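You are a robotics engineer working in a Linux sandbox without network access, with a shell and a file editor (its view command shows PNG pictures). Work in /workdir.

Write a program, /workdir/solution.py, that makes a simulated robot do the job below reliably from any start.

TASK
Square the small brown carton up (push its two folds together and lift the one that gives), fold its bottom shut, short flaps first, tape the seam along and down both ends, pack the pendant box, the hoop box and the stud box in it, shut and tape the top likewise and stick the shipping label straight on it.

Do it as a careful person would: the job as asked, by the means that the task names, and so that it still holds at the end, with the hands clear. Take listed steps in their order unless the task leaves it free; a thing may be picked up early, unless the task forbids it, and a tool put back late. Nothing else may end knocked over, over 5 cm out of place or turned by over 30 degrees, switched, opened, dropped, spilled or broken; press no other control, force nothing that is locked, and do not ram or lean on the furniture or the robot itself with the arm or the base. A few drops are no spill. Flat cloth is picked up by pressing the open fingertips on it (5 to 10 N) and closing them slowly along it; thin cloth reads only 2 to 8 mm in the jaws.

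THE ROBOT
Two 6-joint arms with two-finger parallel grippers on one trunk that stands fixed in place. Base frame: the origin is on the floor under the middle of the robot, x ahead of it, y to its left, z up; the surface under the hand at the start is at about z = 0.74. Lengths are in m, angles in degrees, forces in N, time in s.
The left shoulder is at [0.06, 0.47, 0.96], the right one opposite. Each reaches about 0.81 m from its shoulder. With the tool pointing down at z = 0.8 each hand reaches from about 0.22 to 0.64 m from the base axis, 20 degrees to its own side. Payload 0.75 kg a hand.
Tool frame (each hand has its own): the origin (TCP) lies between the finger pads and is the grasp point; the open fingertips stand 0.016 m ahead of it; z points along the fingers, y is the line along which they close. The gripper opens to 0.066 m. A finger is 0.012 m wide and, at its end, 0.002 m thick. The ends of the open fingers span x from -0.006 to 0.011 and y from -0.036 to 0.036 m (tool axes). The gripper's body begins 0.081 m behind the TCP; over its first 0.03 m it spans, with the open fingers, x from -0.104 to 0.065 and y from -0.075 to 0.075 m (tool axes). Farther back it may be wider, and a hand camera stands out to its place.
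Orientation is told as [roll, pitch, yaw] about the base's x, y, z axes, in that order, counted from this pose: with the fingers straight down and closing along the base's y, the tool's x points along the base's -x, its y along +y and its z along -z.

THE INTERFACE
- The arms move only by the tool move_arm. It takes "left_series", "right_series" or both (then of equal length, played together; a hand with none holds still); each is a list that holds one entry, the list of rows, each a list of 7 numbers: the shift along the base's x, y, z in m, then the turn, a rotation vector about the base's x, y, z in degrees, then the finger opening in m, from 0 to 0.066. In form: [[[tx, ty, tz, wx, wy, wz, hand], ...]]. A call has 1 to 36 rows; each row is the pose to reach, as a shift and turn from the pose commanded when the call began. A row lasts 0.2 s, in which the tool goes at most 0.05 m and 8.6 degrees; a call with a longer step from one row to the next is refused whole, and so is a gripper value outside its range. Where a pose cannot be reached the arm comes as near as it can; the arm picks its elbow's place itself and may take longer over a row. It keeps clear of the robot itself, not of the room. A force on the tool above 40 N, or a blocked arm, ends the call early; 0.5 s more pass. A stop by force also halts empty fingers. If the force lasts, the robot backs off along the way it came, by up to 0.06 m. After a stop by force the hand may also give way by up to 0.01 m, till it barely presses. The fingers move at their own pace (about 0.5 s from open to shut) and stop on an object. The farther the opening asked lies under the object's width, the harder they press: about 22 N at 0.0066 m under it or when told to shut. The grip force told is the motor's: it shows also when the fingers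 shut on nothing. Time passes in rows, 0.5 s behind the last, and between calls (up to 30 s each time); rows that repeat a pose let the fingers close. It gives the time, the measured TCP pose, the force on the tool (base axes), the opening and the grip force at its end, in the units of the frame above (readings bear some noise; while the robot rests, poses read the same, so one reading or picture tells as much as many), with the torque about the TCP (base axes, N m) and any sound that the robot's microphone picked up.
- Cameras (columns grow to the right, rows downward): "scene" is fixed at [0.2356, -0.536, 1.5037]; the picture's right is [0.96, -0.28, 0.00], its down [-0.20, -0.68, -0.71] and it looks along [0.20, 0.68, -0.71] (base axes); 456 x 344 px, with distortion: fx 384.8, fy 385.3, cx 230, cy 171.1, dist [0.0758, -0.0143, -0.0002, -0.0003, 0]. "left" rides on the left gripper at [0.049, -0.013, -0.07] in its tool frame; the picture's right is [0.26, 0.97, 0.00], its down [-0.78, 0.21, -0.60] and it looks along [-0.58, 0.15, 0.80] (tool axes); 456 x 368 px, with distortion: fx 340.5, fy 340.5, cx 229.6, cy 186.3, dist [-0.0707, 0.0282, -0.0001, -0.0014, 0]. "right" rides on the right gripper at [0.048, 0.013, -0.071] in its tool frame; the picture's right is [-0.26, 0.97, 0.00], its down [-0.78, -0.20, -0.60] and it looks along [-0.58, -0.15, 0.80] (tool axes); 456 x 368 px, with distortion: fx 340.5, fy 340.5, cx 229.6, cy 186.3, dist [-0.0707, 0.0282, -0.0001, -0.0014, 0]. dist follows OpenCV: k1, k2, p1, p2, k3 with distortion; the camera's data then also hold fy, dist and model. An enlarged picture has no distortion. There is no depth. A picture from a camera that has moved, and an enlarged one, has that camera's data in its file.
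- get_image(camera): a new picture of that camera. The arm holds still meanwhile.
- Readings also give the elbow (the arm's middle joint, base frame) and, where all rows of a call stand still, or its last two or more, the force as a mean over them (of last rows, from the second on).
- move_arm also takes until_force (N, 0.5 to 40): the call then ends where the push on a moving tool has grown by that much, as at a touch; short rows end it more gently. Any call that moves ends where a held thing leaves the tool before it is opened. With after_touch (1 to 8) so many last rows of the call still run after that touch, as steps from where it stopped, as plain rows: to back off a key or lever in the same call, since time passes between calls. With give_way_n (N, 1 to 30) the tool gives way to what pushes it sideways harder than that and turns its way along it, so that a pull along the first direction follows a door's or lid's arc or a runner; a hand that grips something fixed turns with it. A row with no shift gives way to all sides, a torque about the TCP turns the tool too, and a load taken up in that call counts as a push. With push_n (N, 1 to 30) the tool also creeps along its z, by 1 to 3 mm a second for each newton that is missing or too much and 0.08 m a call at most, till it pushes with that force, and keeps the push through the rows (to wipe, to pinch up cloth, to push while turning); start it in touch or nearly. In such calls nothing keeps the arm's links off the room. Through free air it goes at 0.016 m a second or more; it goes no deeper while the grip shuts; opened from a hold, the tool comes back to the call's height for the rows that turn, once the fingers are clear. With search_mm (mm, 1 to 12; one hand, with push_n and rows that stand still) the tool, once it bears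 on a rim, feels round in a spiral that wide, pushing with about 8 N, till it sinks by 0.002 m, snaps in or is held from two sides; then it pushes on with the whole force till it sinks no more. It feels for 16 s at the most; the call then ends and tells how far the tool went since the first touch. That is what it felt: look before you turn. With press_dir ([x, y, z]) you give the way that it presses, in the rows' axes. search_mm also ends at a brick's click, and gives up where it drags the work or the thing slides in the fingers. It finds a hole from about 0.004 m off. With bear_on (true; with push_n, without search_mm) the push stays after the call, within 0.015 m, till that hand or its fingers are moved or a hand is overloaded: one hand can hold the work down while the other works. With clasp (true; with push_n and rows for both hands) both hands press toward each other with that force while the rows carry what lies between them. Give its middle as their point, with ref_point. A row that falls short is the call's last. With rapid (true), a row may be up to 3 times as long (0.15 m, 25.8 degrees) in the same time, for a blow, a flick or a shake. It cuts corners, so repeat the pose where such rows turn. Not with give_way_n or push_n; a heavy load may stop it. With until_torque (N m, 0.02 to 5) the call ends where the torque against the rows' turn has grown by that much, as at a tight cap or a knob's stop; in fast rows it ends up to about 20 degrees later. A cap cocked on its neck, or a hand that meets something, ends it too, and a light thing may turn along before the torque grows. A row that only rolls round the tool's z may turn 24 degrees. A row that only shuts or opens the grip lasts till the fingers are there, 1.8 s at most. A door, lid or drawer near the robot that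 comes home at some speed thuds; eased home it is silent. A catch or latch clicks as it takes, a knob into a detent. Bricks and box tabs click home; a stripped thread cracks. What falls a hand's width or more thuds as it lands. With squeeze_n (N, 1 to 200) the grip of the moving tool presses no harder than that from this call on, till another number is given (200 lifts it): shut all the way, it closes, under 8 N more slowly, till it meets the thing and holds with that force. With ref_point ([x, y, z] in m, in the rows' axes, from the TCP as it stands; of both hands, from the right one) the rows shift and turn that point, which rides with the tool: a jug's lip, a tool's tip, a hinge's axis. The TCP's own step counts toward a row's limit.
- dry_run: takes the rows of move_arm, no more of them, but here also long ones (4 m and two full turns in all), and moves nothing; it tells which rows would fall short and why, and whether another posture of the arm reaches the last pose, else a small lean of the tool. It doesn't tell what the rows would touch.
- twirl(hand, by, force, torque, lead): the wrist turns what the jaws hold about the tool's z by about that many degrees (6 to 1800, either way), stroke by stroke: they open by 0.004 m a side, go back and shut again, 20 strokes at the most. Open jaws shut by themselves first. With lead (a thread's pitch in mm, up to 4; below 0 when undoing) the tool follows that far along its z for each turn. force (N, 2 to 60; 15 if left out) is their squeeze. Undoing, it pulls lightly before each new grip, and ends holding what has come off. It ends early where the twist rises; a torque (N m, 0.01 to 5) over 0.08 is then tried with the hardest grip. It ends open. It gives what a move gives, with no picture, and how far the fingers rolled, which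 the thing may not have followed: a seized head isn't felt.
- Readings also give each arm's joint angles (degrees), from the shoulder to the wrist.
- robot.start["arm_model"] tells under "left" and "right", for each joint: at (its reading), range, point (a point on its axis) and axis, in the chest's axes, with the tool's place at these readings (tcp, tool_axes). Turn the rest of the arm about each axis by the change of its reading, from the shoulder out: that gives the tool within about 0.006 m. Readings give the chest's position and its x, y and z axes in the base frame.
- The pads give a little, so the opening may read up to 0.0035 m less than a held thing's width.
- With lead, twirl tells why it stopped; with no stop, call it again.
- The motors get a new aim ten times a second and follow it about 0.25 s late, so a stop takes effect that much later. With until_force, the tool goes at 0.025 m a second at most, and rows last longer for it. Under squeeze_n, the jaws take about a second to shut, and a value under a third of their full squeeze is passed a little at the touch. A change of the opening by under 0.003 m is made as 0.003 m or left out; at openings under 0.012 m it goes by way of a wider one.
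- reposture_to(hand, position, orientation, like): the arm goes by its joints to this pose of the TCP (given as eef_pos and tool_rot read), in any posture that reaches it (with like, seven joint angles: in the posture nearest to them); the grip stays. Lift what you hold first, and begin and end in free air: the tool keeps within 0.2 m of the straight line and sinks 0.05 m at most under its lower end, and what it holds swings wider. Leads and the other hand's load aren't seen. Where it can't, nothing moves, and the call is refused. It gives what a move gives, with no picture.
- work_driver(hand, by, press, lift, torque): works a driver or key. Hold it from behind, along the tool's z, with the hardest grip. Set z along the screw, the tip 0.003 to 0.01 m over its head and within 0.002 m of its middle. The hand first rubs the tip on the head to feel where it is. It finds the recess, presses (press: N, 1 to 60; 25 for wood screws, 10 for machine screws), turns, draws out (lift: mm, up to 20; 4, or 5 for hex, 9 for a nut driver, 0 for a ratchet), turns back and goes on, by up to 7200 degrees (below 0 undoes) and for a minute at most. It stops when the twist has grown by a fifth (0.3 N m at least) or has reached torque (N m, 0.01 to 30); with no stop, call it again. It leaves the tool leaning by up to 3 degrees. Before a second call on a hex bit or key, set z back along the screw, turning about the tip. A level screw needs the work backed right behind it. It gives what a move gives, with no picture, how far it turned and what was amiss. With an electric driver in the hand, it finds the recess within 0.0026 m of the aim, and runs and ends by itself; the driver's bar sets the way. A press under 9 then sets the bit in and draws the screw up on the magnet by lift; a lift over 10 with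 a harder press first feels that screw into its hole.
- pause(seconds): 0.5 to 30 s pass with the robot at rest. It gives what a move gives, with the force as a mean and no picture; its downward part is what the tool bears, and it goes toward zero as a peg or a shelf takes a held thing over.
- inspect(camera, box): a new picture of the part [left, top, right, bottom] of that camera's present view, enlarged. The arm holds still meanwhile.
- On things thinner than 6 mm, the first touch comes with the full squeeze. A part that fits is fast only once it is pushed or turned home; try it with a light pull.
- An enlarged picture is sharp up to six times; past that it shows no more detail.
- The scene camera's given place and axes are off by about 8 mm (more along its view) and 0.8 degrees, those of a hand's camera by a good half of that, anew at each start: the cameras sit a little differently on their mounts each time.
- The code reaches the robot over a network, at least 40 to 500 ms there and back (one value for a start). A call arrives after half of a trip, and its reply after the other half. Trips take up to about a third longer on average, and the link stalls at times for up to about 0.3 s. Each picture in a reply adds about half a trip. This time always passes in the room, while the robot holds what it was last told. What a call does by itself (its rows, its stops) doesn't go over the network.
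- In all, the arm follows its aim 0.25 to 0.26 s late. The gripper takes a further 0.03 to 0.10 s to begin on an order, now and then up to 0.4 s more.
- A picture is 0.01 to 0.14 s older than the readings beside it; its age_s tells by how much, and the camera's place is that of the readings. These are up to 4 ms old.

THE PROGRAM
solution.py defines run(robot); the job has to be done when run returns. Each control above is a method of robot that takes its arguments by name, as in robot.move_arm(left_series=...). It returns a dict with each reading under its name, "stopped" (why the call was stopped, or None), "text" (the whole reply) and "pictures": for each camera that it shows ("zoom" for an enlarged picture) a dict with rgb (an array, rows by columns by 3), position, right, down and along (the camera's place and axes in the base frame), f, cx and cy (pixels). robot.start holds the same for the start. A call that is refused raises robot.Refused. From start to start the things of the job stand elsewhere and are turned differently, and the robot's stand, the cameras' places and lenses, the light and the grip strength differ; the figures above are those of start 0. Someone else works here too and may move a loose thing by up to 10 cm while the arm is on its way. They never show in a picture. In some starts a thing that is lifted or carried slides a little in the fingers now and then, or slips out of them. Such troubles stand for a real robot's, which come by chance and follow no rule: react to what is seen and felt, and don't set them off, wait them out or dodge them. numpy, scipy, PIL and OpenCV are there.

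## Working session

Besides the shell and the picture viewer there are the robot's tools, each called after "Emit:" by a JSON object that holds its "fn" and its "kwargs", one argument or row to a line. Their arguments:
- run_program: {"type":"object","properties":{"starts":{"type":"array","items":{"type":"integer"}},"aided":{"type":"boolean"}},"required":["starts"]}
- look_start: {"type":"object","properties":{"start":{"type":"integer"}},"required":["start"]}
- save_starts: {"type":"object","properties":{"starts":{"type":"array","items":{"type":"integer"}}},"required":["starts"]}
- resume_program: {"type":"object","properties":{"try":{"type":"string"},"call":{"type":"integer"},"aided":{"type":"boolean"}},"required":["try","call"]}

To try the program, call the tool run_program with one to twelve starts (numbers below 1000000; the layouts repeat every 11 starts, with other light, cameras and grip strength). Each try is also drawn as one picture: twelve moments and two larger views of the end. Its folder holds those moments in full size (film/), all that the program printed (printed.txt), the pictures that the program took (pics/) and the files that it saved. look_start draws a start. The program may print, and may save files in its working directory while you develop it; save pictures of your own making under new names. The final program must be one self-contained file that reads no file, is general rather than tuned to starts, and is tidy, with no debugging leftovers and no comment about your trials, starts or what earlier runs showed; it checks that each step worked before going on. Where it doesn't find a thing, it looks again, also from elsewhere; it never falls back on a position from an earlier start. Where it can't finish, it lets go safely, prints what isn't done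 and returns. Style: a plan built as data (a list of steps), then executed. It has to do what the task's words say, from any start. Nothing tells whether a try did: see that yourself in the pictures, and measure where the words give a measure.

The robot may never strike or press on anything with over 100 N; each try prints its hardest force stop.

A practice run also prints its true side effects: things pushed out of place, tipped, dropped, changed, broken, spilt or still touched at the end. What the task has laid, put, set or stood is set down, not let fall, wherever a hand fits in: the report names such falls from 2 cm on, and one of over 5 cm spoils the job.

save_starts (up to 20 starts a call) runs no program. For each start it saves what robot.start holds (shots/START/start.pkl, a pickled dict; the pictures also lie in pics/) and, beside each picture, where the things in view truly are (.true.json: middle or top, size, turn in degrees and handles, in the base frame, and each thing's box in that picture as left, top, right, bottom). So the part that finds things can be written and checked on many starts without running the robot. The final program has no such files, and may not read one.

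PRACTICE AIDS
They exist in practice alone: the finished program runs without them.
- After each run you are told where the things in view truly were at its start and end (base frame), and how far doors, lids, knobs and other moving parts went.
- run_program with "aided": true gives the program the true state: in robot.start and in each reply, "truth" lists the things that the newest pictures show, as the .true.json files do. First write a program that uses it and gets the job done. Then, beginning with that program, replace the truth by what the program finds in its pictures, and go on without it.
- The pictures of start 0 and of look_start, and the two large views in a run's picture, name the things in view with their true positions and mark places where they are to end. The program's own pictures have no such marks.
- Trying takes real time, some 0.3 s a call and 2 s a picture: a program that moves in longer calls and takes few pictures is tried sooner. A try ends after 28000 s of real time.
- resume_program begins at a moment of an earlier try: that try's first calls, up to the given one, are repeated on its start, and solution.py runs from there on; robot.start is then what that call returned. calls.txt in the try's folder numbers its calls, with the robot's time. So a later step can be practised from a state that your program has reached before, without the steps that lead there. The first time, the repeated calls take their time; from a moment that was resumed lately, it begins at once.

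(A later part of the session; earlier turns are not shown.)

```bash
cd /workdir; cat dev/aid.py; wc -l runs/12[01]_start100*/calls.txt runs/119*/calls.txt; tail -70 runs/120_start1008/calls.txt | paste - - - | cut -c1-200; tail -50 runs/120_start1008/log.txt | cut -c1-220
```

```text
"""practice aids: truth, marks, logs"""
import pickle, sys, glob, os, time, traceback
import numpy as np
np.set_printoptions(precision=3,suppress=True,linewidth=190)
for f in sorted(glob.glob('/workdir/src/[a-y]_*.py')): exec(compile(open(f).read(),f,'exec'))
class Dev: quiet=False; n=0; truth={}; gauge=(0,np.zeros(3)); data=[]; job=None; use_truth=(); finds=0; keep=True; verbose=(); show=(); tell=repr
def to_kin(t):
    t=dict(t); M=spin(Dev.gauge[0])
    for k in ('centre','top','pivot','handles'):
        if k in t: t[k]=np.array(t[k])@M.T+Dev.gauge[1]
    if 'axis' in t: t['axis']=M@t['axis']
    if 'yaw' in t: t['yaw']+=Dev.gauge[0]
    return t
def T_(name): return to_kin(Dev.truth[name])
_call=Bot.call
def call(s,name,**a):
    r=_call(s,name,**a); Dev.n+=1
    for t in r.get('truth') or []: Dev.truth[t['name'].replace('small brown ','')]=dict(t,n=Dev.n)
    for l in r['text'].split('\n'):
        if l and 'left_eef_pos' in r and not l.startswith(('left_','right_','time_s','chest','left joints allow','right joints allow','stopped: None','stops so far','taken')): print('   #',Dev.n,l[:130])
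    return r
Bot.call=call
Hand.__repr__=lambda s:f"{s.side[0]} {s.pos} lag {np.round(s.lag*1000).astype(int)} F {np.round(s.force).astype(int)} w {s.width:.4f}"
def carton_from(truth):
    E={k[7:]:v for k,v in truth.items() if k.startswith('carton ') and 'pivot' in v}
    phi=[(180-v['now'] if k=='back wall' else v['now']) for k,v in E.items() if 'wall' in k]
    phi=phi[0] if phi else 90.
    c,s=cos(phi),sin(phi); a=np.array([0.1,0,0]); b=0.075*np.array([c,0,s]); v=np.array([0,1.,0]); n=np.array([s,0,-c])
    M={'right wall':(a-b,-v),'back wall':(a+b,-v),'left wall':(b-a,-v)}
    for nm,sg in (('bottom',-1),('top',1)):
        M[f'front {nm} flap']=(-b+sg*0.0457*v-[0,0,0.0015],sg*a/0.1); M[f'back {nm} flap']=(b+sg*0.0457*v+[0,0,0.002],-sg*a/0.1)
        M[f'left {nm} flap']=(-a+sg*0.0418*v-0.002*n,-sg*b/0.075); M[f'right {nm} flap']=(a+sg*0.0418*v+0.002*n,sg*b/0.075)
    P=np.array([M[k][0] for k in E]); Q=np.array([E[k]['pivot'] for k in E])
    R=Rotation.align_vectors(np.vstack([Q-Q.mean(0),[0.03*np.array(E[k]['axis']) for k in E]]),np.vstack([P-P.mean(0),[0.03*M[k][1] for k in E]]))[0].as_matrix()
    return Q.mean(0)-R@P.mean(0),R,phi,{k:v['now'] for k,v in E.items() if 'flap' in k}
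def true_carton():
    n=max(v['n'] for k,v in Dev.truth.items() if k.startswith('carton') and 'pivot' in v)
    return carton_from({k:to_kin(v) for k,v in Dev.truth.items() if v['n']>=n-2})
def true_values(th):
    if isinstance(th,Box): t=T_(th.name); return np.r_[t['centre'][:2],th.values[2]+wrap(t['yaw']-th.values[2],180)]
    if isinstance(th,Label): t=T_('shipping label'); return np.r_[t['centre'][:2],th.values[2]+wrap(t['yaw']+90-th.values[2],180)]
    if isinstance(th,Gun): t=T_('red tape gun'); return np.r_[(t['centre']+spin(t['yaw'])@[.0335,.01,0])[:2],t['yaw']]
    o,R,phi,fl=true_carton()
    if isinstance(th,Blank): return np.r_[(o-R@(0.075*np.array([cos(phi),0,sin(phi)])))[:2],heading(R[:,0]),phi]
    end='top' if R[2,1]>0 else 'bottom'; su=np.sign(R[:,0]@th.axes[:,0]); sn=np.sign(R[:,2]@np.cross(UP,su*R[:,0]))
    names=['left','right'][::int(su)]+['front','back'][::int(sn)]
    return np.r_[o[:2],heading(su*R[:,0]),phi if su*sn>0 else 180-phi,[fl.get(f'{k} {end} flap',np.nan) for k in names]]
def C(tag='',look=True):
    """prints the true state of the carton"""
    if 'FAKE' in globals(): return
    if look and not Dev.quiet: Dev.job.bot.call('get_image',camera='scene')
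    try: o,R,phi,fl=true_carton()
    except Exception: return print('  ',tag,'no truth')
    tip=np.degrees(np.arccos(abs(R[2]).max())); print(f" {tag} c",o,f'yaw {heading(R[:,0]):.0f}'+f' tip {tip:.0f}'*int(tip>1.5)+f' phi {phi:.0f}',' '.join(f"{k[0]}{k.split()[1][0].replace('b','B')}:{v:.0f}" for k,v in sorted(fl.items()) if abs(v)>2.5))
def Z(point,radius):
    if 'FAKE' not in globals(): Dev.job.eyes.zoom(np.array(point),radius)
def flat(v): return {k:(x.side if k=='hand' and x else x) for k,x in v.__dict__.items() if k not in('tones','slopes','hues')}
def watch(cls):
    inner=cls.update
    def update(th,views,*a,**k):
        before=dict(th.__dict__); t=time.process_time(); ok=inner(th,views,*a,**k)
        try: tv=true_values(th)
        except Exception: tv=None
        Dev.finds+=1
        if Dev.keep and len(views)<10: pickle.dump(dict(cls=type(th).__name__,before=before,views=[flat(v) for v in views],true=tv,found=th.values),open(f'find_{Dev.finds:03d}.pkl','wb'))
        if len(views)<10:
            e='' if tv is None else np.round(np.nan_to_num(np.r_[(th.values-tv)[:2]*1000,wrap((th.values-tv)[2:])])).astype(int).tolist()
            print(f"  f{Dev.finds} {th.name[:6]} {''.join(v.hand.side[0] if v.hand else 's' for v in views)} q{th.quality:.2f}{'' if ok else ' NOT FOUND'}",th.values[:2],np.round(th.values[2:]).astype(int).tolist(),'err',e,f'{time.process_time()-t:.0f}s')
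        if type(th).__name__ in Dev.use_truth and tv is not None: th.values=np.where(np.isnan(tv),th.values,tv); return True
        return ok
    cls.update=update
if 'FAKE' not in globals():
    watch(Thing); Label.update=(lambda u:lambda th,*a,**k:(u(th,*a,**k),len(a[0])<10 and Dev.truth and print('   refined',(th.values-true_values(th))*[1000,1000,1]))[0])(Label.update); _rf=Carton.read_fold
    def rf(th,v,k,*a):
        _rf(th,v,k,*a)
        try: print(f'  fold {k}: {th.folds[k]:.0f} true {true_values(th)[4+k]:.0f}')
        except Exception: print(f'  fold {k}: {th.folds[k]:.0f}')
    Carton.read_fold=rf
_play=Bot.play
def play_(s,tracks,*a,**o):
    ok=_play(s,tracks,*a,**o)
    st=[f for f in traceback.extract_stack() if '/src/' in f.filename]; names={f.name for f in st}
    if names&set(Dev.verbose) and not names&{"touch","feel","settle","travel"} and 'FAKE' not in globals():
        f=[f for f in st if '/a_' not in f.filename][-1]; C(f'{Dev.n} {f.name[:6]}:{f.lineno} '+' '.join(map(Dev.tell,tracks))+' |')
    return ok
Bot.play=play_
_hop=Bot.hop; _mj=Bot.move_joints
def mj(s,h,goal):
    n=Dev.n; t=time.process_time(); q=h.q; _mj(s,h,goal)
    if time.process_time()-t>0.3 and 'plan' in Dev.show: print('   plan',[f.name for f in traceback.extract_stack() if '/src/' in f.filename][:2],h.side,q.round(),goal.round(),Dev.n-n,'hops %.1fs'%(time.process_time()-t))
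Bot.move_joints=mj
def after(cls,name):
    inner=getattr(cls,name)
    def f(s,h,*a,**k):
        n=Dev.n; r=inner(s,h,*a,**k)
        if {f.name for f in traceback.extract_stack()}&set(Dev.verbose): C(f'{Dev.n} {name}({Dev.n-n}) {h} |')
        return r
    setattr(cls,name,f)
after(Bot,'touch'); after(Job,'feel'); after(Bot,'settle')
_pl=View.place
def pl(v,e):
    if not any(v is w for w in Dev.views): Dev.views=Dev.views[-3:]+[v]
    return _pl(v,e)
View.place=pl; Dev.views=[]
def draw(views,solids,name):
    out=[]
    for v in views:
        im=cv2.resize(v.rgb,None,fx=1.5,fy=1.5,interpolation=cv2.INTER_CUBIC)
        for p in v.project(Edges(solids,v.eye,0.003).points(corners_of(solids))): cv2.circle(im,tuple(((p+.5)*1.5-.5).clip(-999,9999).round().astype(int)),1,(0,255,255),-1)
        out.append(cv2.copyMakeBorder(im,0,560-im.shape[0],0,0,0))
    cv2.imwrite(f'{name}_{Dev.n}.png',np.hstack(out)[...,::-1]); pickle.dump([flat(v) for v in views],open(f'{name}_{Dev.n}.pkl','wb'))
def G_(tag=''):
    """prints where the roller truly is"""
    if 'FAKE' in globals() or not Dev.truth: return
    J=Dev.job; hub,A=J.held_gun(); t=T_('red tape gun'); c=t['centre']; h=t['handles'][0]
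    def res(x):
        R=turn(x)@A
        return np.r_[(c+R@[-0.0934,-0.017,0]-h)/0.0005,(np.degrees(np.arccos(R[2,2]))-t['tilt'])/0.4,wrap(heading(R[:,0])-t['yaw'])*np.hypot(R[0,0],R[1,0])/0.5,x/4]
    x=least_squares(res,np.zeros(3),loss='soft_l1').x; G=turn(x)@A; r=c+G@(ROLLER+[.0335,.01,0]); K=J.carton
    print('  ',tag,'roller',np.round(1000*(r-K.centre-0.006*UP)@K.axes).astype(int),'err',np.round(1000*(hub+A@ROLLER-r)@K.axes).astype(int),(-x@K.axes).round().astype(int),'th %.0f'%atan(G[:,0]@K.axes[:,0],-G[2,0]),'axis u,z',np.degrees(G[:,2]@K.axes)[[0,2]].round().astype(int))
if hasattr(Job,'sight_gun'):
    _sg=Job.sight_gun
    def sg(s,v,sp):
        if 'FAKE' in globals(): return
        _sg(s,v,sp); draw([v],placed(GUN,*s.held_gun()),'gun'); G_('sight grip %s tau %.0f'%(s.gun_grip[0],atan(s.gun_grip[1][0,2],-s.gun_grip[1][2,2])))
    _tg=Job.take_gun
    def tg(s):
        _tg(s)
        if 'FAKE' not in globals() and not Dev.quiet: s.eyes.look(s.left); G_('taken, grip %.0f'%s.left.reading('grip_force'))
    Job.take_gun=tg; Job.sight_gun=sg; _roll=Job.roll
    def roll(s,*a):
        heard=_roll(s,*a)
        if Dev.quiet: hub,A=s.held_gun(); print('  ',Dev.n,np.round(a[-1],3),'F',s.left.force.round(),'est',np.round(1000*s.roller()).astype(int),'th %.0f'%atan(A[:,0]@s.carton.axes[:,0],-A[2,0]),'aside %.0f'%(1000*s.aside),repr(heard))
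        elif 'roll' in Dev.show and 'FAKE' not in globals(): Z(s.on_carton(a[-1][0]*.8,0,0.05),0.2); G_(f'{Dev.n} {np.round(a[-1],3)} F {s.left.force.round()}')
        return heard
    Job.roll=roll
KEYS=('command','way','sag','w','p','R','q','offset','load','taken')
def freeze(x):
    if isinstance(x,(Thing,Block)): return ('obj',type(x).__name__,dict(x.__dict__))
    if isinstance(x,Hand): return ('hand',x.side)
    if isinstance(x,dict): return {k:freeze(v) for k,v in x.items()}
    if isinstance(x,tuple): return tuple(map(freeze,x))
    return x
def thaw(x,job):
    if isinstance(x,tuple) and x and isinstance(x[0],str) and x[0]=='obj': o=object.__new__(globals()[x[1]]); o.__dict__.update(x[2]); return o
    if isinstance(x,tuple) and x and isinstance(x[0],str) and x[0]=='hand': return getattr(job,x[1])
    if isinstance(x,dict): return {k:thaw(v,job) for k,v in x.items()}
    if isinstance(x,tuple): return tuple(thaw(v,job) for v in x)
    return x
def key(last): return '%.2f_%.4f_%.4f'%(last['time_s'],last['left_eef_pos'][0],last['right_eef_pos'][1])
def mark(job,k):
    pickle.dump(dict(k=k,dev={a:getattr(Dev,a) for a in('n','truth','gauge','finds')},errors=job.eyes.errors,blocks=freeze(B.blocks),job=freeze({a:v for a,v in job.__dict__.items() if a not in('bot','eyes','hands','left','right')}),**{h.side:{a:getattr(h,a) for a in KEYS} for h in B.hands}),open(f'mark_{k:02d}_{key(B.last)}.pkl','wb'))
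def restore(job,f):
    d=pickle.load(open(f,'rb')); d['dev']['n']+=Dev.n
    for a,v in d['dev'].items(): setattr(Dev,a,v)
    job.__dict__.update(thaw(d['job'],job)); job.bot.blocks=thaw(d['blocks'],job); job.eyes.errors=d['errors']; job.eyes.whole.place(d['errors'])
    for h in job.hands:
        h.__dict__.update(d[h.side])
        if not len(h.load): h.load=NOTHING
    for b in job.bot.blocks.values(): b.centre=np.atleast_2d(b.centre)[:,:2]; b.axes=b.axes[:2,:2]
    for n,b in job.boxes.items(): b.hue=BOX_HUES[n]
    job.left.taken=job.left.taken or (getattr(job,'gun_taken',None) if len(job.left.load) else None)
    return d['k']+1
def set_gauge(job):
    th=[*job.boxes.values(),job.label,job.gun,job.blank]; P=np.array([true_values(t) for t in th[:5]]); Q=np.array([t.values[:2] for t in th[:5]]); P=P[:,:2]
    a,b=P-P.mean(0),Q-Q.mean(0); ang=atan((a[:,0]*b[:,1]-a[:,1]*b[:,0]).sum(),(a*b).sum()); Dev.gauge=ang,np.r_[Q.mean(0)-spin(ang)[:2,:2]@P.mean(0),0]
    print('gauge %.1f'%ang,Dev.gauge[1],*[f'| {t.name[:4]} q{t.quality:.2f} {1000*norm((t.values-true_values(t))[:2]):.0f}mm {wrap((t.values-true_values(t))[2]):.0f}d' for t in th])
def run(robot):
    if 'FAKE' in globals(): return run_(robot)
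    out=sys.stdout; sys.stdout=open('log.txt','w',buffering=1)
    try: run_(robot)
    finally: sys.stdout=out; print(*[l[:200] for l in open('log.txt').read().split('\n') if l.startswith(('STOP','RETRY','END'))],sep='\n')
def run_(robot):
    job=Dev.job=Job(robot); first=0
    if robot.start['time_s']>0 and 'FAKE' not in globals():
        me=np.array([float(x) for x in key(robot.start).split('_')]); F=sorted(glob.glob('/workdir/runs/*/mark_[0-9]*.pkl'))[::-1]
        D=[abs((np.array([float(x) for x in f[:-4].split('_')[-3:]])-me)*[1,300,300]).sum() for f in F]
        print('resumed',F[int(np.argmin(D))][14:36],'%.2f'%min(D)); first=restore(job,F[int(np.argmin(D))]); first=FIRST or first
    k=first; tries={}
    while k<min(len(STEPS),UNTIL+1):
        try: getattr(job,STEPS[k][1])(*STEPS[k][2:])
        except Exception as e:
            st=STEPS[k][0]; tries[st]=tries.get(st,0)+1; end=not isinstance(e,Failed) or tries[st]>=Dev.attempts or 'FAKE' in globals()
            print('STOP' if end else 'RETRY',Dev.n,STEPS[k][1:],repr(e)[:130],*[f'{os.path.basename(f.filename)[0]}:{f.lineno}' for f in traceback.extract_tb(e.__traceback__)[1:] if '/src/' in f.filename]); C()
            if end: return
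            job.let_go()
            k=[s[0] for s in STEPS].index(st); continue
        if k==0:
            if Dev.truth: set_gauge(job)
            print('edge %.3f'%job.edge,'tip',job.label.tip[:2],'leaflet %.2f display %.2f'%(job.bot.blocks['leaflet'].centre[0,0]-.25,job.bot.blocks['display'].centre[0,0]-.2))
        mark(job,k)
        if STEPS[k][1] in('pack','stick_label') and 'FAKE' not in globals() and Dev.truth: C(); (B_ if STEPS[k][1]=='pack' else L_)()
        k+=1
    print('END t %.0f'%job.bot.last['time_s'])
STEPS=[(n,*s) for n,(w,ss) in enumerate(PLAN) for s in ss]; Dev.attempts=3
def S_(name,nth=0): return [k for k,s in enumerate(STEPS) if s[1]==name][nth]
UNTIL=99; FIRST=None
def why(bot,hand,poses,ignore=(),margin=0.008):
    dense=densify([(poses[0][0],poses[0][1],0)],[poses],0.03,8)[0]; qs=hand.postures(*poses[0][:2])
    if not qs: print('   why: no ik at first pose',poses[0][0])
    for q in qs:
        path=np.array(hand.follow(q,dense)); m,r=hand.balls(path)
        c={n:(round(1000*d.min()),*map(int,np.unravel_index(d.argmin(),d.shape))) for n,b in bot.blocks.items() if n not in ignore for d in [b.distance(m)-r] if d.min()<margin}
        print('   why:',hand.side,len(path),'of',len(dense),'q',path.min(0).round(),path.max(0).round(),c)
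_tr=Bot.travel
def tr(s,h,poses,*a):
    if s.posture_for(h,poses,*a) is None: why(s,h,poses,*a)
    return _tr(s,h,poses,*a)
Bot.travel=tr
_ap=Bench.approach
def ap(s,thing,route,options,ignore=(),**k):
    if 'why' in Dev.show and s.choose(route,options,(thing.name,*ignore)) is None:
        for o in options[:4]: why(s.bot,o[0],route(*o),(thing.name,*ignore))
    return _ap(s,thing,route,options,ignore,**k)
Bench.approach=ap
def B_(tag=''):
    """prints the boxes in the carton's axes"""
    if 'FAKE' in globals(): return
    J=Dev.job; K=J.carton
    print('  ',tag,*[f"| {n[:4]} {np.round(1000*((t['centre']-at_height(K.centre,TABLE))@K.axes)).astype(int)} y{wrap(t['yaw']-K.values[2]-90,180):.0f} t{t['tilt']} a{Dev.n-t['n']}" for n in J.boxes for t in [T_(n)] if norm((t['centre']-K.centre)[:2])<.2])
def L_(tag=''):
    if 'FAKE' in globals(): return
    K=Dev.job.carton; t=T_('shipping label'); print('  ',tag,'label',np.round(1000*(t['centre']-K.centre-.006*UP)@K.axes).astype(int),'yaw %.1f'%wrap(t['yaw']+90-K.values[2],180),t['tilt'],t.get('foot_top_z'),'a',Dev.n-t['n'])
  394 runs/120_start1008/calls.txt
  421 runs/120_start1009/calls.txt
  499 runs/121_start1008/calls.txt
  549 runs/119_start1008/calls.txt
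  124 runs/119_start1010/calls.txt
 1987 total
325 498.3 s reposture_to	326 499.9 s reposture_to	327 501.4 s reposture_to
328 501.6 s inspect	329 502.8 s reposture_to	330 503.9 s move_arm
331 504.8 s move_arm	332 505.7 s move_arm	333 506.5 s move_arm
334 508.0 s move_arm	335 510.9 s move_arm	336 514.6 s move_arm
337 515.5 s move_arm	338 518.6 s reposture_to	339 520.2 s reposture_to
340 521.9 s reposture_to	341 523.5 s reposture_to	342 525.1 s reposture_to
343 527.4 s reposture_to	344 527.6 s get_image	345 528.2 s inspect
346 530.1 s move_arm	347 530.3 s inspect	348 535.9 s reposture_to
349 537.5 s reposture_to	350 539.1 s reposture_to	351 541.2 s reposture_to
352 543.3 s reposture_to	353 545.3 s reposture_to	354 546.4 s move_arm
355 547.2 s move_arm	356 548.1 s move_arm	357 549.0 s move_arm
358 553.3 s move_arm	359 553.5 s inspect	360 556.9 s move_arm
361 557.8 s move_arm	362 559.1 s move_arm	363 560.4 s move_arm
364 562.5 s move_arm	365 564.8 s move_arm	366 566.0 s move_arm
367 566.9 s move_arm	368 568.6 s move_arm	369 569.7 s move_arm
370 572.6 s move_arm	371 574.6 s move_arm	372 577.3 s move_arm
373 580.8 s move_arm	374 582.0 s reposture_to	375 583.3 s move_arm
376 584.3 s move_arm	377 585.2 s move_arm	378 586.1 s move_arm
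379 588.4 s move_arm	380 588.6 s inspect	381 588.8 s get_image
382 595.1 s move_arm	383 596.2 s move_arm	384 597.5 s move_arm
385 598.8 s move_arm	386 600.5 s move_arm	387 602.4 s move_arm
388 604.2 s move_arm	389 605.7 s move_arm	390 609.0 s move_arm
391 611.9 s move_arm	392 614.4 s reposture_to	393 616.1 s reposture_to
394 617.8 s reposture_to		
== 11 ('fold_far_flap',) done: call 323 t 493 rss 347
== 12 ('place_for_taping',) done: call 323 t 493 rss 347
  f29 tape g s q0.72 [0.452 0.51 ] [9] err [0, 0, 1] 0s
== 13 ('take_gun',) done: call 337 t 516 rss 347
   sight grip [-0.085 -0.027 -0.002] tau 49 roller [136  -3 -11] err [ 2 -7 -4] [-3  0  0] th 9 axis u,z [0 0]
   sight grip [-0.084 -0.026 -0.002] tau 52 roller [139  -3 -11] err [-4  2 -3] [0 1 0] th 10 axis u,z [0 0]
== 14 ('raise_gun',) done: call 346 t 530 rss 350
  f30 carton s q0.74 [0.404 0.12 ] [-102, 88, 90, 88, 53, 33] err [1, -1, 0, 0, 1, 0, 0, 0] 0s
  f31 carton s q0.68 [0.407 0.121] [-102, 88, 90, 90, 90, 90] err [1, 0, 0, 0, 0, 0, 1, 0] 0s
  fold 2: 90 true 89
  fold 3: 90 true 90
== 15 ('hold_top',) done: call 359 t 553 rss 350
   361 [ 0.13  -0.052  8.   ] F [  7. -14.  -2.] est [130   1 -51] th 8 aside 1 ''
   # 362 heard: rip
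   362 [ 0.116 -0.052  8.     3.   ] F [-6.  8. -8.] est [111   3 -44] th 4 aside 1 'rip'
   363 [ 0.116 -0.052  8.     6.3  ] F [-8.  8. -8.] est [ 99   4 -43] th -2 aside 1 ''
   # 364 heard: rip, rip
   364 [ 0.116 -0.006  8.     6.3  ] F [-7.  9. -8.] est [96  5  3] th -3 aside 1 'rip, rip'
   365 [ 0.1    0.022 10.   ] F [  7. -14.   1.] est [99  2 26] th 10 aside 1 ''
   366 [ 0.088  0.022 12.   ] F [  7. -13.   0.] est [87  5 26] th 12 aside 6 ''
   367 [ 0.083  0.02  12.   ] F [  7. -13.   1.] est [83  6 23] th 12 aside 8 ''
   368 [ 0.083  0.012 12.     0.    12.   ] F [1. 1. 6.] est [79  1 11] th 11 aside 8 ''
   # 369 heard: rip
   369 [ 0.075  0.012 14.     0.    12.   ] F [  6. -10.   5.] est [72 -1 10] th 12 aside 8 'rip'
== 16 ('start_tape',) done: call 369 t 570 rss 350
   # 371 heard: rip
   371 [ 0.04   0.012 18.     0.    12.   ] F [ 5. -7.  5.] est [32  0 10] th 14 aside 10 'rip'
   # 372 heard: rip, rip
   372 [-0.01   0.012 24.     0.    12.   ] F [ 4. -6.  5.] est [-21   0  10] th 18 aside 10 'rip, rip'
   # 373 heard: rip, rip
   373 [-0.07   0.012 38.     0.    12.   ] F [ 6. -4.  6.] est [-82   1  10] th 27 aside 12 'rip, rip'
  f32 carton sr q0.53 [0.405 0.122] [-101, 88, 90, 90, 93, 92] err [0, 0, 1, 0, 0, 0, 3, 2] 1s
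  fold 2: 90 true 90
  fold 3: 90 true 90
== 17 ('run_tape',) done: call 381 t 588 rss 350
   # 382 heard: rip
   382 [-0.122 -0.003 63.   ] F [-7. -3. -3.] est [-127    8   -5] th 61 aside 10 'rip'
   383 [-0.13  -0.008 63.   ] F [ 0. -1. -1.] est [-134    4  -10] th 61 aside 6 ''
   384 [-0.116 -0.008 63.    -3.   ] F [ 1.  3. -2.] est [-114    1   -7] th 64 aside 6 ''
   # 385 heard: rip
   385 [-0.116 -0.008 63.    -7.5  ] F [1. 5. 0.] est [-101   -7   -4] th 68 aside 6 'rip'
   # 386 heard: rip
   386 [-0.116 -0.041 63.    -7.5  ] F [1. 6. 0.] est [-102   -4  -35] th 69 aside 6 'rip'
   # 387 heard: rip
   387 [-0.116 -0.041 50.    -7.5  ] F [  1.   6. -10.] est [-100   -4  -30] th 58 aside 6 'rip'
   388 [-0.116 -0.041 38.    -7.5  ] F [  2.   6. -10.] est [-97  -4 -27] th 48 aside 6 ''
   # 389 heard: snap
   389 [-0.116 -0.041 30.    -7.5  ] F [ 1.  6. -8.] est [-97  -3 -26] th 42 aside 6 'snap'
== 18 ('end_tape',) done: call 394 t 618 rss 350
END t 618
```

```bash
cd /workdir; cat > dev/seq.py <<'E'
import sys
# prints call durations round each taping (pattern: get_image, inspect, move_arm, inspect)
for d in sys.argv[1:]:
    L=[l.split() for l in open(f'runs/{d}/calls.txt') if l[0].isdigit()]
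    k=[l[3][0] for l in L]; t=[float(l[1]) for l in L]; s=''.join(k)
    import re
    for m in re.finditer('gimim?r{2,}',s):
        a=m.start(); print(d,'from',L[a][0],' '.join((f'{L[i][0]}' if k[i]=='i' else '')+(k[i] if k[i]!='m' else f'{t[i]-t[i-1]:.1f}') for i in range(a+4,min(a+62,len(L)))))
E
python3 dev/seq.py 118_start10{06,07,08,09,10,11} 120_start1008 120_start1009 119_start1008 110_start100{0,1}
```

```text
118_start1006 from 378 1.7 r r r r r 1.0 4.0 390i 3.4 0.8 1.2 1.4 2.0 2.3 1.2 0.8 1.6 1.0 2.8 2.0 2.6 3.4 r 1.2 0.8 0.8 0.8 2.0 411i g 6.3 1.0 1.2 1.4 1.2 1.2 1.7 1.8 1.6 1.2 1.4 1.2 1.4 1.6 1.8 1.9 1.4 1.2 4.6 1.8 1.8 1.4 1.2 4.7 1.9 1.8 1.4
118_start1006 from 471 r r r r r r r 1.0 4.1 2.2 r 1.0 0.9 0.9 4.1 490i g 4.5 0.8 1.2 1.4 1.3 1.2 2.2 2.0 2.0 1.2 1.2 1.2 1.4 2.3 2.2 2.0 1.3 1.4 1.2 1.7 2.2 2.2 2.0 1.2 1.2 1.3 1.6 2.4 2.4 2.0 r r r r r 5.0 1.1 1.4 r r r
118_start1006 from 605 1.7 r r r r r r 1.0 0.8 0.8 0.8 4.2 621i 3.5 623i g r r r 1.3 0.8 0.9 0.8 4.2 2.2 r 1.2 0.8 0.8 0.8 4.4 640i g 3.8 0.8 1.2 1.2 2.2 1.8 2.0 1.2 1.6 2.1 1.8 2.0 1.3 1.4 1.2 1.6 2.0 2.1 2.0 1.2 1.3 1.2 1.8 2.2 2.0
118_start1007 from 365 2.0 r r r r r r 1.1 1.0 0.9 4.4 380i 3.3 1.0 1.3 1.4 2.1 2.4 1.3 1.0 1.7 1.2 3.0 2.2 2.7 3.6 r r r 1.4 0.9 1.0 0.9 2.3 403i g 6.3 1.2 1.3 1.4 1.8 1.9 1.9 1.6 3.3 3.0 r r r r 5.1 1.2 1.6 r r r 425i 426i
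118_start1007 from 690 r r r r r 1.4 0.9 1.0 1.2 4.3 704i 3.4 1.0 1.3 1.4 1.9 2.4 1.5 1.0 1.7 1.2 3.0 2.1 2.8 3.5 r r r 1.4 0.9 1.0 0.9 2.3 727i g 6.7 1.1 1.4 1.4 1.5 2.0 1.9 1.6 1.3 3.8 2.9 r r r r r 5.1 1.6 1.6 r r r 751i
118_start1008 from 453 1.3 r r r r r r 1.1 0.9 0.9 0.8 4.3 469i 3.5 0.9 1.2 1.3 2.1 2.3 1.3 0.9 1.6 1.1 2.9 2.1 4.9 2.7 3.2 r 1.2 0.9 0.9 0.9 1.8 491i 6.1 1.3 1.3 1.3 1.7 1.9 1.8 1.3 1.5 1.4 1.5 1.7 2.1 1.7 1.4 1.6 1.3 1.4 1.7 2.2 1.7 1.3 1.4
118_start1009 from 391 1.7 r r r r r 1.2 0.8 4.0 404i 3.4 0.8 1.2 1.2 2.2 2.2 1.2 0.8 1.6 1.0 2.9 2.0 2.6 3.4 r 1.2 0.8 0.8 1.0 2.2 425i g 6.4 1.0 1.3 1.1 1.6 1.8 1.8 1.4 3.3 2.7 r r r r r 1.8 r r 445i 1.7 r r r 450i r r
118_start1009 from 466 r r r r r r 1.0 0.8 0.8 0.7 4.3 481i 3.5 0.8 1.2 1.3 2.0 1.8 2.0 1.2 1.2 1.2 1.6 2.0 2.2 1.2 0.8 1.6 1.0 2.8 2.0 4.5 2.6 3.4 r 1.2 0.8 0.8 0.8 2.2 510i g 7.2 1.2 1.2 1.2 1.6 1.8 1.5 1.3 1.3 1.3 1.3 1.6 2.0 1.6 1.2 1.4
118_start1009 from 594 1.8 r r r r r r 1.2 0.8 0.7 0.9 4.1 2.4 r 1.0 0.8 0.8 0.8 3.8 617i g 4.0 0.8 1.2 1.2 1.2 1.3 2.0 1.8 2.0 1.2 1.1 1.2 1.6 2.0 2.0 2.0 1.2 1.4 1.3 1.6 2.0 2.0 2.0 1.2 1.2 1.2 1.8 2.0 2.2 2.0 r r r r 5.0 1.0 1.4
118_start1009 from 700 1.6 r r r r r r r 1.0 0.8 0.8 0.8 4.5 2.2 r 1.0 0.8 0.9 0.8 3.7 724i g 4.0 0.9 1.2 1.4 2.4 1.9 2.0 1.2 1.4 1.2 1.6 2.0 2.0 2.0 1.2 1.4 1.2 1.6 2.0 2.0 2.0 1.2 1.2 1.2 1.8 2.0 2.3 2.0 r r r 5.2 1.0 1.4 r r
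118_start1010 from 338 1.6 r r r r r r r 1.3 1.0 1.2 1.0 4.4 355i 3.7 1.1 1.4 1.7 1.4 1.5 2.2 2.5 1.6 1.0 1.9 1.2 3.1 2.2 5.0 2.9 3.4 r 1.5 1.0 1.1 1.1 2.3 379i 6.1 1.5 1.6 1.4 1.9 2.0 1.9 1.6 1.7 1.9 2.2 1.9 1.6 1.6 1.7 1.6 1.9 2.2 1.9 1.6
118_start1011 from 377 2.0 r r r r r 1.2 1.1 1.1 1.1 4.5 392i 3.7 1.1 1.4 1.5 2.3 2.2 1.5 1.1 1.8 1.3 3.0 2.3 2.8 3.8 r 1.4 1.1 1.0 1.1 2.2 413i g 8.0 1.5 1.7 1.5 1.9 2.0 1.9 1.7 1.7 1.8 2.3 1.8 1.7 1.7 1.7 1.7 1.9 2.4 1.9 1.6 1.7 1.6 1.7 1.9
118_start1011 from 509 2.9 r r r r r 1.3 1.0 1.1 1.2 4.3 524i g 5.1 1.1 1.7 2.0 2.5 2.5 2.3 1.6 2.0 2.5 2.7 2.3 1.6 1.9 1.8 1.9 2.3 2.2 2.3 1.7 1.5 1.9 2.0 2.5 2.6 1.7 1.1 1.9 1.3 3.1 2.3 5.1 2.8 3.7 r 1.5 1.3 1.1 1.0 2.5 566i 6.1 1.5 1.7 1.7
120_start1008 from 344 r r r r r r 1.1 0.8 0.9 0.9 4.3 359i 3.4 0.9 1.3 1.3 2.1 2.3 1.2 0.9 1.7 1.1 2.9 2.0 2.7 3.5 r 1.3 1.0 0.9 0.9 2.3 380i g 6.3 1.1 1.3 1.3 1.7 1.9 1.8 1.5 3.3 2.9 r r r
120_start1009 from 375 1.7 r r r r r 1.1 0.8 0.8 0.8 4.3 390i 3.3 0.8 1.3 1.2 2.0 2.0 1.3 1.0 1.6 1.0 2.8 2.0 2.6 3.4 r 1.2 0.8 0.8 0.8 2.1 411i g 6.4 1.0 1.2 1.2 1.6 1.8 1.9 1.5 3.4
110_start1000 from 355 1.7 r r r r r r 1.3 1.1 1.3 1.1 4.3 371i 3.9 1.2 1.5 1.5 1.6 1.5 2.3 2.4 1.5 1.1 1.7 1.3 3.4 2.3 2.9 3.8 r 1.5 1.1 1.1 1.2 2.5 394i g 6.7 1.4 1.5 1.7 1.5 1.6 1.9 2.1 2.1 1.7 3.5 3.2 r r r r r 5.3 1.3 1.8 r
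110_start1000 from 695 r r r r r r 1.3 4.3 707i 3.7 1.1 1.6 1.5 1.6 1.6 2.1 2.5 1.7 1.4 1.7 1.4 3.1 2.3 2.9 3.8 r r r 1.5 1.2 1.1 1.1 2.6 732i g 7.0 1.3 1.6 1.7 1.5 1.6 1.7 2.2 2.1 3.3 3.1 r r r r r r 5.3 2.3 1.7 r r r
110_start1001 from 356 1.8 r r r r r 1.1 4.1 368i 3.5 0.9 1.4 1.4 2.1 2.1 1.3 0.8 1.5 1.1 3.0 2.1 2.6 3.5 r r r 1.3 2.1 388i g 6.2 1.0 1.3 1.3 1.7 1.9 1.8 1.5 3.3 3.0 r r r r 5.1 1.1 1.5 r r r 410i g 2.0 r r 0.9 r r
110_start1001 from 670 r r r r r r r r r r r 5.1 1.1 1.5 r r r r r r r r r 697i r 1.1 0.9 0.9 0.8 1.5 2.1 3.7 1.4 r r r r r r r g 715i 1.8 717i r r r r r r r 1.1 0.9 0.9 0.9 4.3 730i 3.3
110_start1001 from 714 r r r r r r r 1.1 0.9 0.9 0.9 4.3 730i 3.3 0.9 1.3 1.4 1.9 2.2 1.3 0.9 1.5 1.2 2.9 2.2 2.7 3.5 r r r 1.3 0.8 0.9 0.9 2.3 753i g 6.2 1.1 1.3 1.3 1.3 1.3 1.5 1.9 1.9 3.1 3.0 r r r r r 5.3 1.1 1.5 r r
```

Emit:
{"fn": "resume_program", "kwargs": {
  "try": "118_start1008",
  "call": 481,
  "aided": true
}}

```text
start 1008: the program ran to its end; ended at 754 s after 3 calls; force stops 0; side effects: tape gun is still touched; picture: runs/122_start1008/film.png
truly, at the start (base frame, m): pendant box middle [0.26, -0.044, 0.757], turned 0.0 degrees; small brown carton inside top [0.33, 0.275, 0.818], turned -90.0 degrees; hoop box middle [0.549, 0.082, 0.757], turned -180.0 degrees; stud box middle [0.413, -0.146, 0.757], turned 34.0 degrees; shipping label middle [0.563, -0.05, 0.815], turned -90.0 degrees; small brown carton left wall middle [0.37, 0.3, 0.748], turned to 2.0 degrees (shut 90.0, open 0.0); small brown carton left bottom flap middle [0.29, 0.3, 0.748], turned to 0.0 degrees (shut 90.0, open 0.0); small brown carton left top flap middle [0.45, 0.3, 0.748], turned to 0.0 degrees (shut 90.0, open 0.0); small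 brown carton front bottom flap middle [0.286, 0.275, 0.742], turned to 0.0 degrees (shut 90.0, open 0.0); small brown carton front top flap middle [0.454, 0.275, 0.742], turned to 0.0 degrees (shut 90.0, open 0.0); red tape gun middle [0.404, 0.504, 0.769], turned 10.0 degrees; small brown carton back wall middle [0.37, 0.125, 0.751], turned to 178.0 degrees (shut 90.0, open 0.0); hook bar middle [0.497, -0.52, 0.748], turned -90.0 degrees; small brown carton back bottom flap middle [0.286, 0.125, 0.751], turned to 0.0 degrees (shut 90.0, open 0.0); small brown carton back top flap middle [0.454, 0.125, 0.751], turned to 0.0 degrees (shut 90.0, open 0.0); rack foot middle [0.605, -0.52, 0.859], turned -90.0 degrees
truly, at the end (base frame, m): small brown carton middle [0.335, 0.226, 0.861], turned -101.0 degrees; pendant box middle [0.291, -0.485, 0.757], turned 92.0 degrees; small brown carton inside top [0.411, 0.211, 0.901], turned -101.0 degrees; hoop box middle [0.285, -0.375, 0.757], turned 91.0 degrees; stud box middle [0.291, -0.592, 0.757], turned 91.0 degrees; shipping label middle [0.563, -0.05, 0.815], turned -90.0 degrees; red tape gun middle [0.389, 0.086, 1.054], turned -113.0 degrees; small brown carton right bottom flap middle [0.399, 0.148, 0.903], turned to 89.7 degrees (shut 90.0, open 0.0); small brown carton front bottom flap middle [0.373, 0.218, 0.907], turned to 89.8 degrees (shut 90.0, open 0.0); small brown carton right wall middle [0.391, 0.111, 0.861], turned to 89.8 degrees (shut 90.0, open 0.0); small brown carton back bottom flap middle [0.449, 0.203, 0.907], turned to 89.8 degrees (shut 90.0, open 0.0); small brown carton back wall middle [0.486, 0.196, 0.861], turned to 90.2 degrees (shut 90.0, open 0.0); small brown carton right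 top flap middle [0.391, 0.111, 0.782], turned to -0.0 degrees (shut 90.0, open 0.0); small brown carton front top flap middle [0.336, 0.225, 0.778], turned to 1.1 degrees (shut 90.0, open 0.0); small brown carton back top flap middle [0.486, 0.196, 0.778], turned to 0.2 degrees (shut 90.0, open 0.0); label feeder middle [0.601, -0.05, 0.777], turned -90.0 degrees
truly, parts that move: small brown carton left wall turns from 90 (shut) to 0 (open) degrees: 2 at the start, 2 to 135 on the way, 89.8 at the end; small brown carton left bottom flap turns from 90 (shut) to 0 (open) degrees: 0 at the start, 0 to 97.3 on the way, 89.7 at the end; small brown carton left top flap turns from 90 (shut) to 0 (open) degrees: 0 at the start, 0 to 0 on the way, 0 at the end; small brown carton front bottom flap turns from 90 (shut) to 0 (open) degrees: 0 at the start, -0.8 to 90.3 on the way, 89.8 at the end; small brown carton front top flap turns from 90 (shut) to 0 (open) degrees: 0 at the start, -2 to 2.5 on the way, 1.1 at the end; small brown carton back wall turns from 90 (shut) to 0 (open) degrees: 178 at the start, 45 to 178 on the way, 90.2 at the end; small brown carton back bottom flap turns from 90 (shut) to 0 (open) degrees: 0 at the start, 0 to 90.3 on the way, 89.8 at the end; small brown carton back top flap turns from 90 (shut) to 0 (open) degrees: 0 at the start, 0 to 3.8 on the way, 0.2 at the end
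time_s: 753.2
left_eef_pos: [0.4138, 0.1158, 1.091]
left_tool_rot: [-9.7, -36.3, -5.8]
left_ft_force: [5.8, -9.9, -0.9]
left_ft_torque: [0.25, -0.02, 0.09]
left_gripper_width: 0.022
left_grip_force: 32.3
left_joint angles: [52.0, 6.3, 0.0, 84.1, -21.0, 57.9, 49.2]
right_gripper_width: 0.0
right_grip_force: 26.0
{'name': 'small brown carton', 'centre': [0.335, 0.226, 0.861], 'yaw': -101.0, 'tilt': 90}
{'name': 'red tape gun', 'centre': [0.389, 0.086, 1.054], 'yaw': -112.0, 'tilt': 87, 'handles': [[0.401, 0.126, 1.14]]}
```

```bash
cd /workdir; for s in 1006 1011 1009; do ls runs/118_start$s/pics | grep png | tail -32 | tr '\n' ' '; echo; done; cat dev/mont.py
```

```text
398_zoom.png 406_zoom.png 422_left.png 423_zoom.png 425_zoom.png 434_zoom.png 456_zoom.png 457_right.png 503_zoom.png 507_zoom.png 519_left.png 520_zoom.png 522_zoom.png 539_zoom.png 540_right.png 587_zoom.png 595_zoom.png 605_zoom.png 610_zoom.png 622_zoom.png 629_zoom.png 634_zoom.png 637_left.png 643_zoom.png 658_left.png 659_zoom.png 661_zoom.png 675_zoom.png 677_zoom.png 678_right.png 694_zoom.png 695_right.png 
439_zoom.png 461_zoom.png 462_right.png 504_zoom.png 507_left.png 513_right.png 523_zoom.png 526_zoom.png 538_zoom.png 546_zoom.png 561_left.png 562_zoom.png 564_zoom.png 577_zoom.png 578_right.png 621_zoom.png 659_zoom.png 663_left.png 670_right.png 674_zoom.png 677_left.png 684_right.png 688_zoom.png 691_left.png 694_zoom.png 697_left.png 701_left.png 703_left.png 706_right.png 708_right.png 710_right.png 712_right.png 
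435_zoom.png 437_zoom.png 448_zoom.png 470_zoom.png 471_right.png 491_zoom.png 496_zoom.png 500_zoom.png 513_left.png 514_zoom.png 516_zoom.png 528_zoom.png 559_zoom.png 560_right.png 611_zoom.png 623_zoom.png 628_zoom.png 632_zoom.png 646_left.png 647_zoom.png 649_zoom.png 669_zoom.png 670_right.png 716_zoom.png 723_zoom.png 735_zoom.png 742_zoom.png 755_left.png 756_zoom.png 758_zoom.png 781_zoom.png 782_right.png 
import sys,glob
from PIL import Image, ImageDraw
def mont(fs,cols=3,out='/workdir/pics/m.png',scale=1.0):
    ims=[Image.open(f).convert('RGB') for f in fs]
    W=int(max(i.width for i in ims)*scale);H=int(max(i.height for i in ims)*scale)
    cols=min(cols,len(ims))
    im=Image.new('RGB',(W*cols,H*((len(ims)+cols-1)//cols)))
    for k,(f,i) in enumerate(zip(fs,ims)):
        i=i.resize((int(i.width*scale),int(i.height*scale)),Image.LANCZOS)
        ImageDraw.Draw(i).text((3,3),f.split('/')[-1][:-4],fill=(255,255,0))
        im.paste(i,((k%cols)*W,(k//cols)*H))
    im.save(out)
if __name__=='__main__':
    mont(sys.argv[3:],int(sys.argv[1]),scale=float(sys.argv[2]))
```

Emit:
{"fn": "resume_program", "kwargs": {
  "try": "118_start1008",
  "call": 474,
  "aided": true
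}}

```text
start 1008: the program ran to its end; ended at 742 s after 3 calls; force stops 0; side effects: order carton back bottom is still touched; tape gun is still touched; order carton front bottom is still touched; picture: runs/123_start1008/film.png
truly, at the start (base frame, m): pendant box middle [0.26, -0.044, 0.757], turned 0.0 degrees; small brown carton inside top [0.33, 0.275, 0.818], turned -90.0 degrees; hoop box middle [0.549, 0.082, 0.757], turned -180.0 degrees; stud box middle [0.413, -0.146, 0.757], turned 34.0 degrees; shipping label middle [0.563, -0.05, 0.815], turned -90.0 degrees; small brown carton left wall middle [0.37, 0.3, 0.748], turned to 2.0 degrees (shut 90.0, open 0.0); small brown carton left bottom flap middle [0.29, 0.3, 0.748], turned to 0.0 degrees (shut 90.0, open 0.0); small brown carton left top flap middle [0.45, 0.3, 0.748], turned to 0.0 degrees (shut 90.0, open 0.0); small brown carton front bottom flap middle [0.286, 0.275, 0.742], turned to 0.0 degrees (shut 90.0, open 0.0); small brown carton front top flap middle [0.454, 0.275, 0.742], turned to 0.0 degrees (shut 90.0, open 0.0); red tape gun middle [0.404, 0.504, 0.769], turned 10.0 degrees; small brown carton back wall middle [0.37, 0.125, 0.751], turned to 178.0 degrees (shut 90.0, open 0.0); hook bar middle [0.497, -0.52, 0.748], turned -90.0 degrees; small brown carton back bottom flap middle [0.286, 0.125, 0.751], turned to 0.0 degrees (shut 90.0, open 0.0); small brown carton back top flap middle [0.454, 0.125, 0.751], turned to 0.0 degrees (shut 90.0, open 0.0); rack foot middle [0.605, -0.52, 0.859], turned -90.0 degrees
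truly, at the end (base frame, m): small brown carton middle [0.32, 0.162, 0.861], turned -101.0 degrees; pendant box middle [0.291, -0.485, 0.757], turned 92.0 degrees; small brown carton inside top [0.395, 0.147, 0.901], turned -101.0 degrees; hoop box middle [0.285, -0.375, 0.757], turned 91.0 degrees; stud box middle [0.291, -0.592, 0.757], turned 91.0 degrees; shipping label middle [0.563, -0.05, 0.815], turned -90.0 degrees; small brown carton back bottom flap middle [0.433, 0.139, 0.907], turned to 90.3 degrees (shut 90.0, open 0.0); small brown carton front bottom flap middle [0.357, 0.155, 0.908], turned to 88.8 degrees (shut 90.0, open 0.0); small brown carton right bottom flap middle [0.383, 0.085, 0.903], turned to 90.0 degrees (shut 90.0, open 0.0); red tape gun middle [0.369, -0.017, 1.05], turned 102.0 degrees; small brown carton back wall middle [0.471, 0.132, 0.861], turned to 90.2 degrees (shut 90.0, open 0.0); small brown carton right wall middle [0.376, 0.047, 0.861], turned to 89.8 degrees (shut 90.0, open 0.0); small brown carton back top flap middle [0.471, 0.132, 0.778], turned to 0.2 degrees (shut 90.0, open 0.0); small brown carton front top flap middle [0.321, 0.162, 0.778], turned to 1.1 degrees (shut 90.0, open 0.0); small brown carton right top flap middle [0.375, 0.047, 0.781], turned to -0.0 degrees (shut 90.0, open 0.0); label feeder middle [0.601, -0.05, 0.777], turned -90.0 degrees
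truly, parts that move: small brown carton left wall turns from 90 (shut) to 0 (open) degrees: 2 at the start, 2 to 135 on the way, 89.8 at the end; small brown carton left bottom flap turns from 90 (shut) to 0 (open) degrees: 0 at the start, 0 to 97.3 on the way, 90 at the end; small brown carton left top flap turns from 90 (shut) to 0 (open) degrees: 0 at the start, 0 to 0 on the way, 0 at the end; small brown carton front bottom flap turns from 90 (shut) to 0 (open) degrees: 0 at the start, -0.8 to 90.3 on the way, 88.8 at the end; small brown carton front top flap turns from 90 (shut) to 0 (open) degrees: 0 at the start, -2 to 2.5 on the way, 1.1 at the end; small brown carton back wall turns from 90 (shut) to 0 (open) degrees: 178 at the start, 45 to 178 on the way, 90.2 at the end; small brown carton back bottom flap turns from 90 (shut) to 0 (open) degrees: 0 at the start, 0 to 90.3 on the way, 90.3 at the end; small brown carton back top flap turns from 90 (shut) to 0 (open) degrees: 0 at the start, 0 to 3.8 on the way, 0.2 at the end
time_s: 741.0
left_eef_pos: [0.39, 0.0008, 1.0986]
left_tool_rot: [10.8, -39.8, -17.8]
left_ft_force: [-7.6, 11.3, -9.0]
left_ft_torque: [-0.58, 0.09, 0.03]
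left_gripper_width: 0.022
left_grip_force: 32.5
left_joint angles: [66.9, 33.8, 0.0, 42.1, -36.9, 85.6, 49.8]
right_gripper_width: 0.0
right_grip_force: 26.0
heard: rip
{'name': 'small brown carton', 'centre': [0.32, 0.162, 0.861], 'yaw': -101.0, 'tilt': 90}
{'name': 'red tape gun', 'centre': [0.369, -0.017, 1.05], 'yaw': 102.0, 'tilt': 90, 'handles': [[0.372, -0.001, 1.143]]}
```

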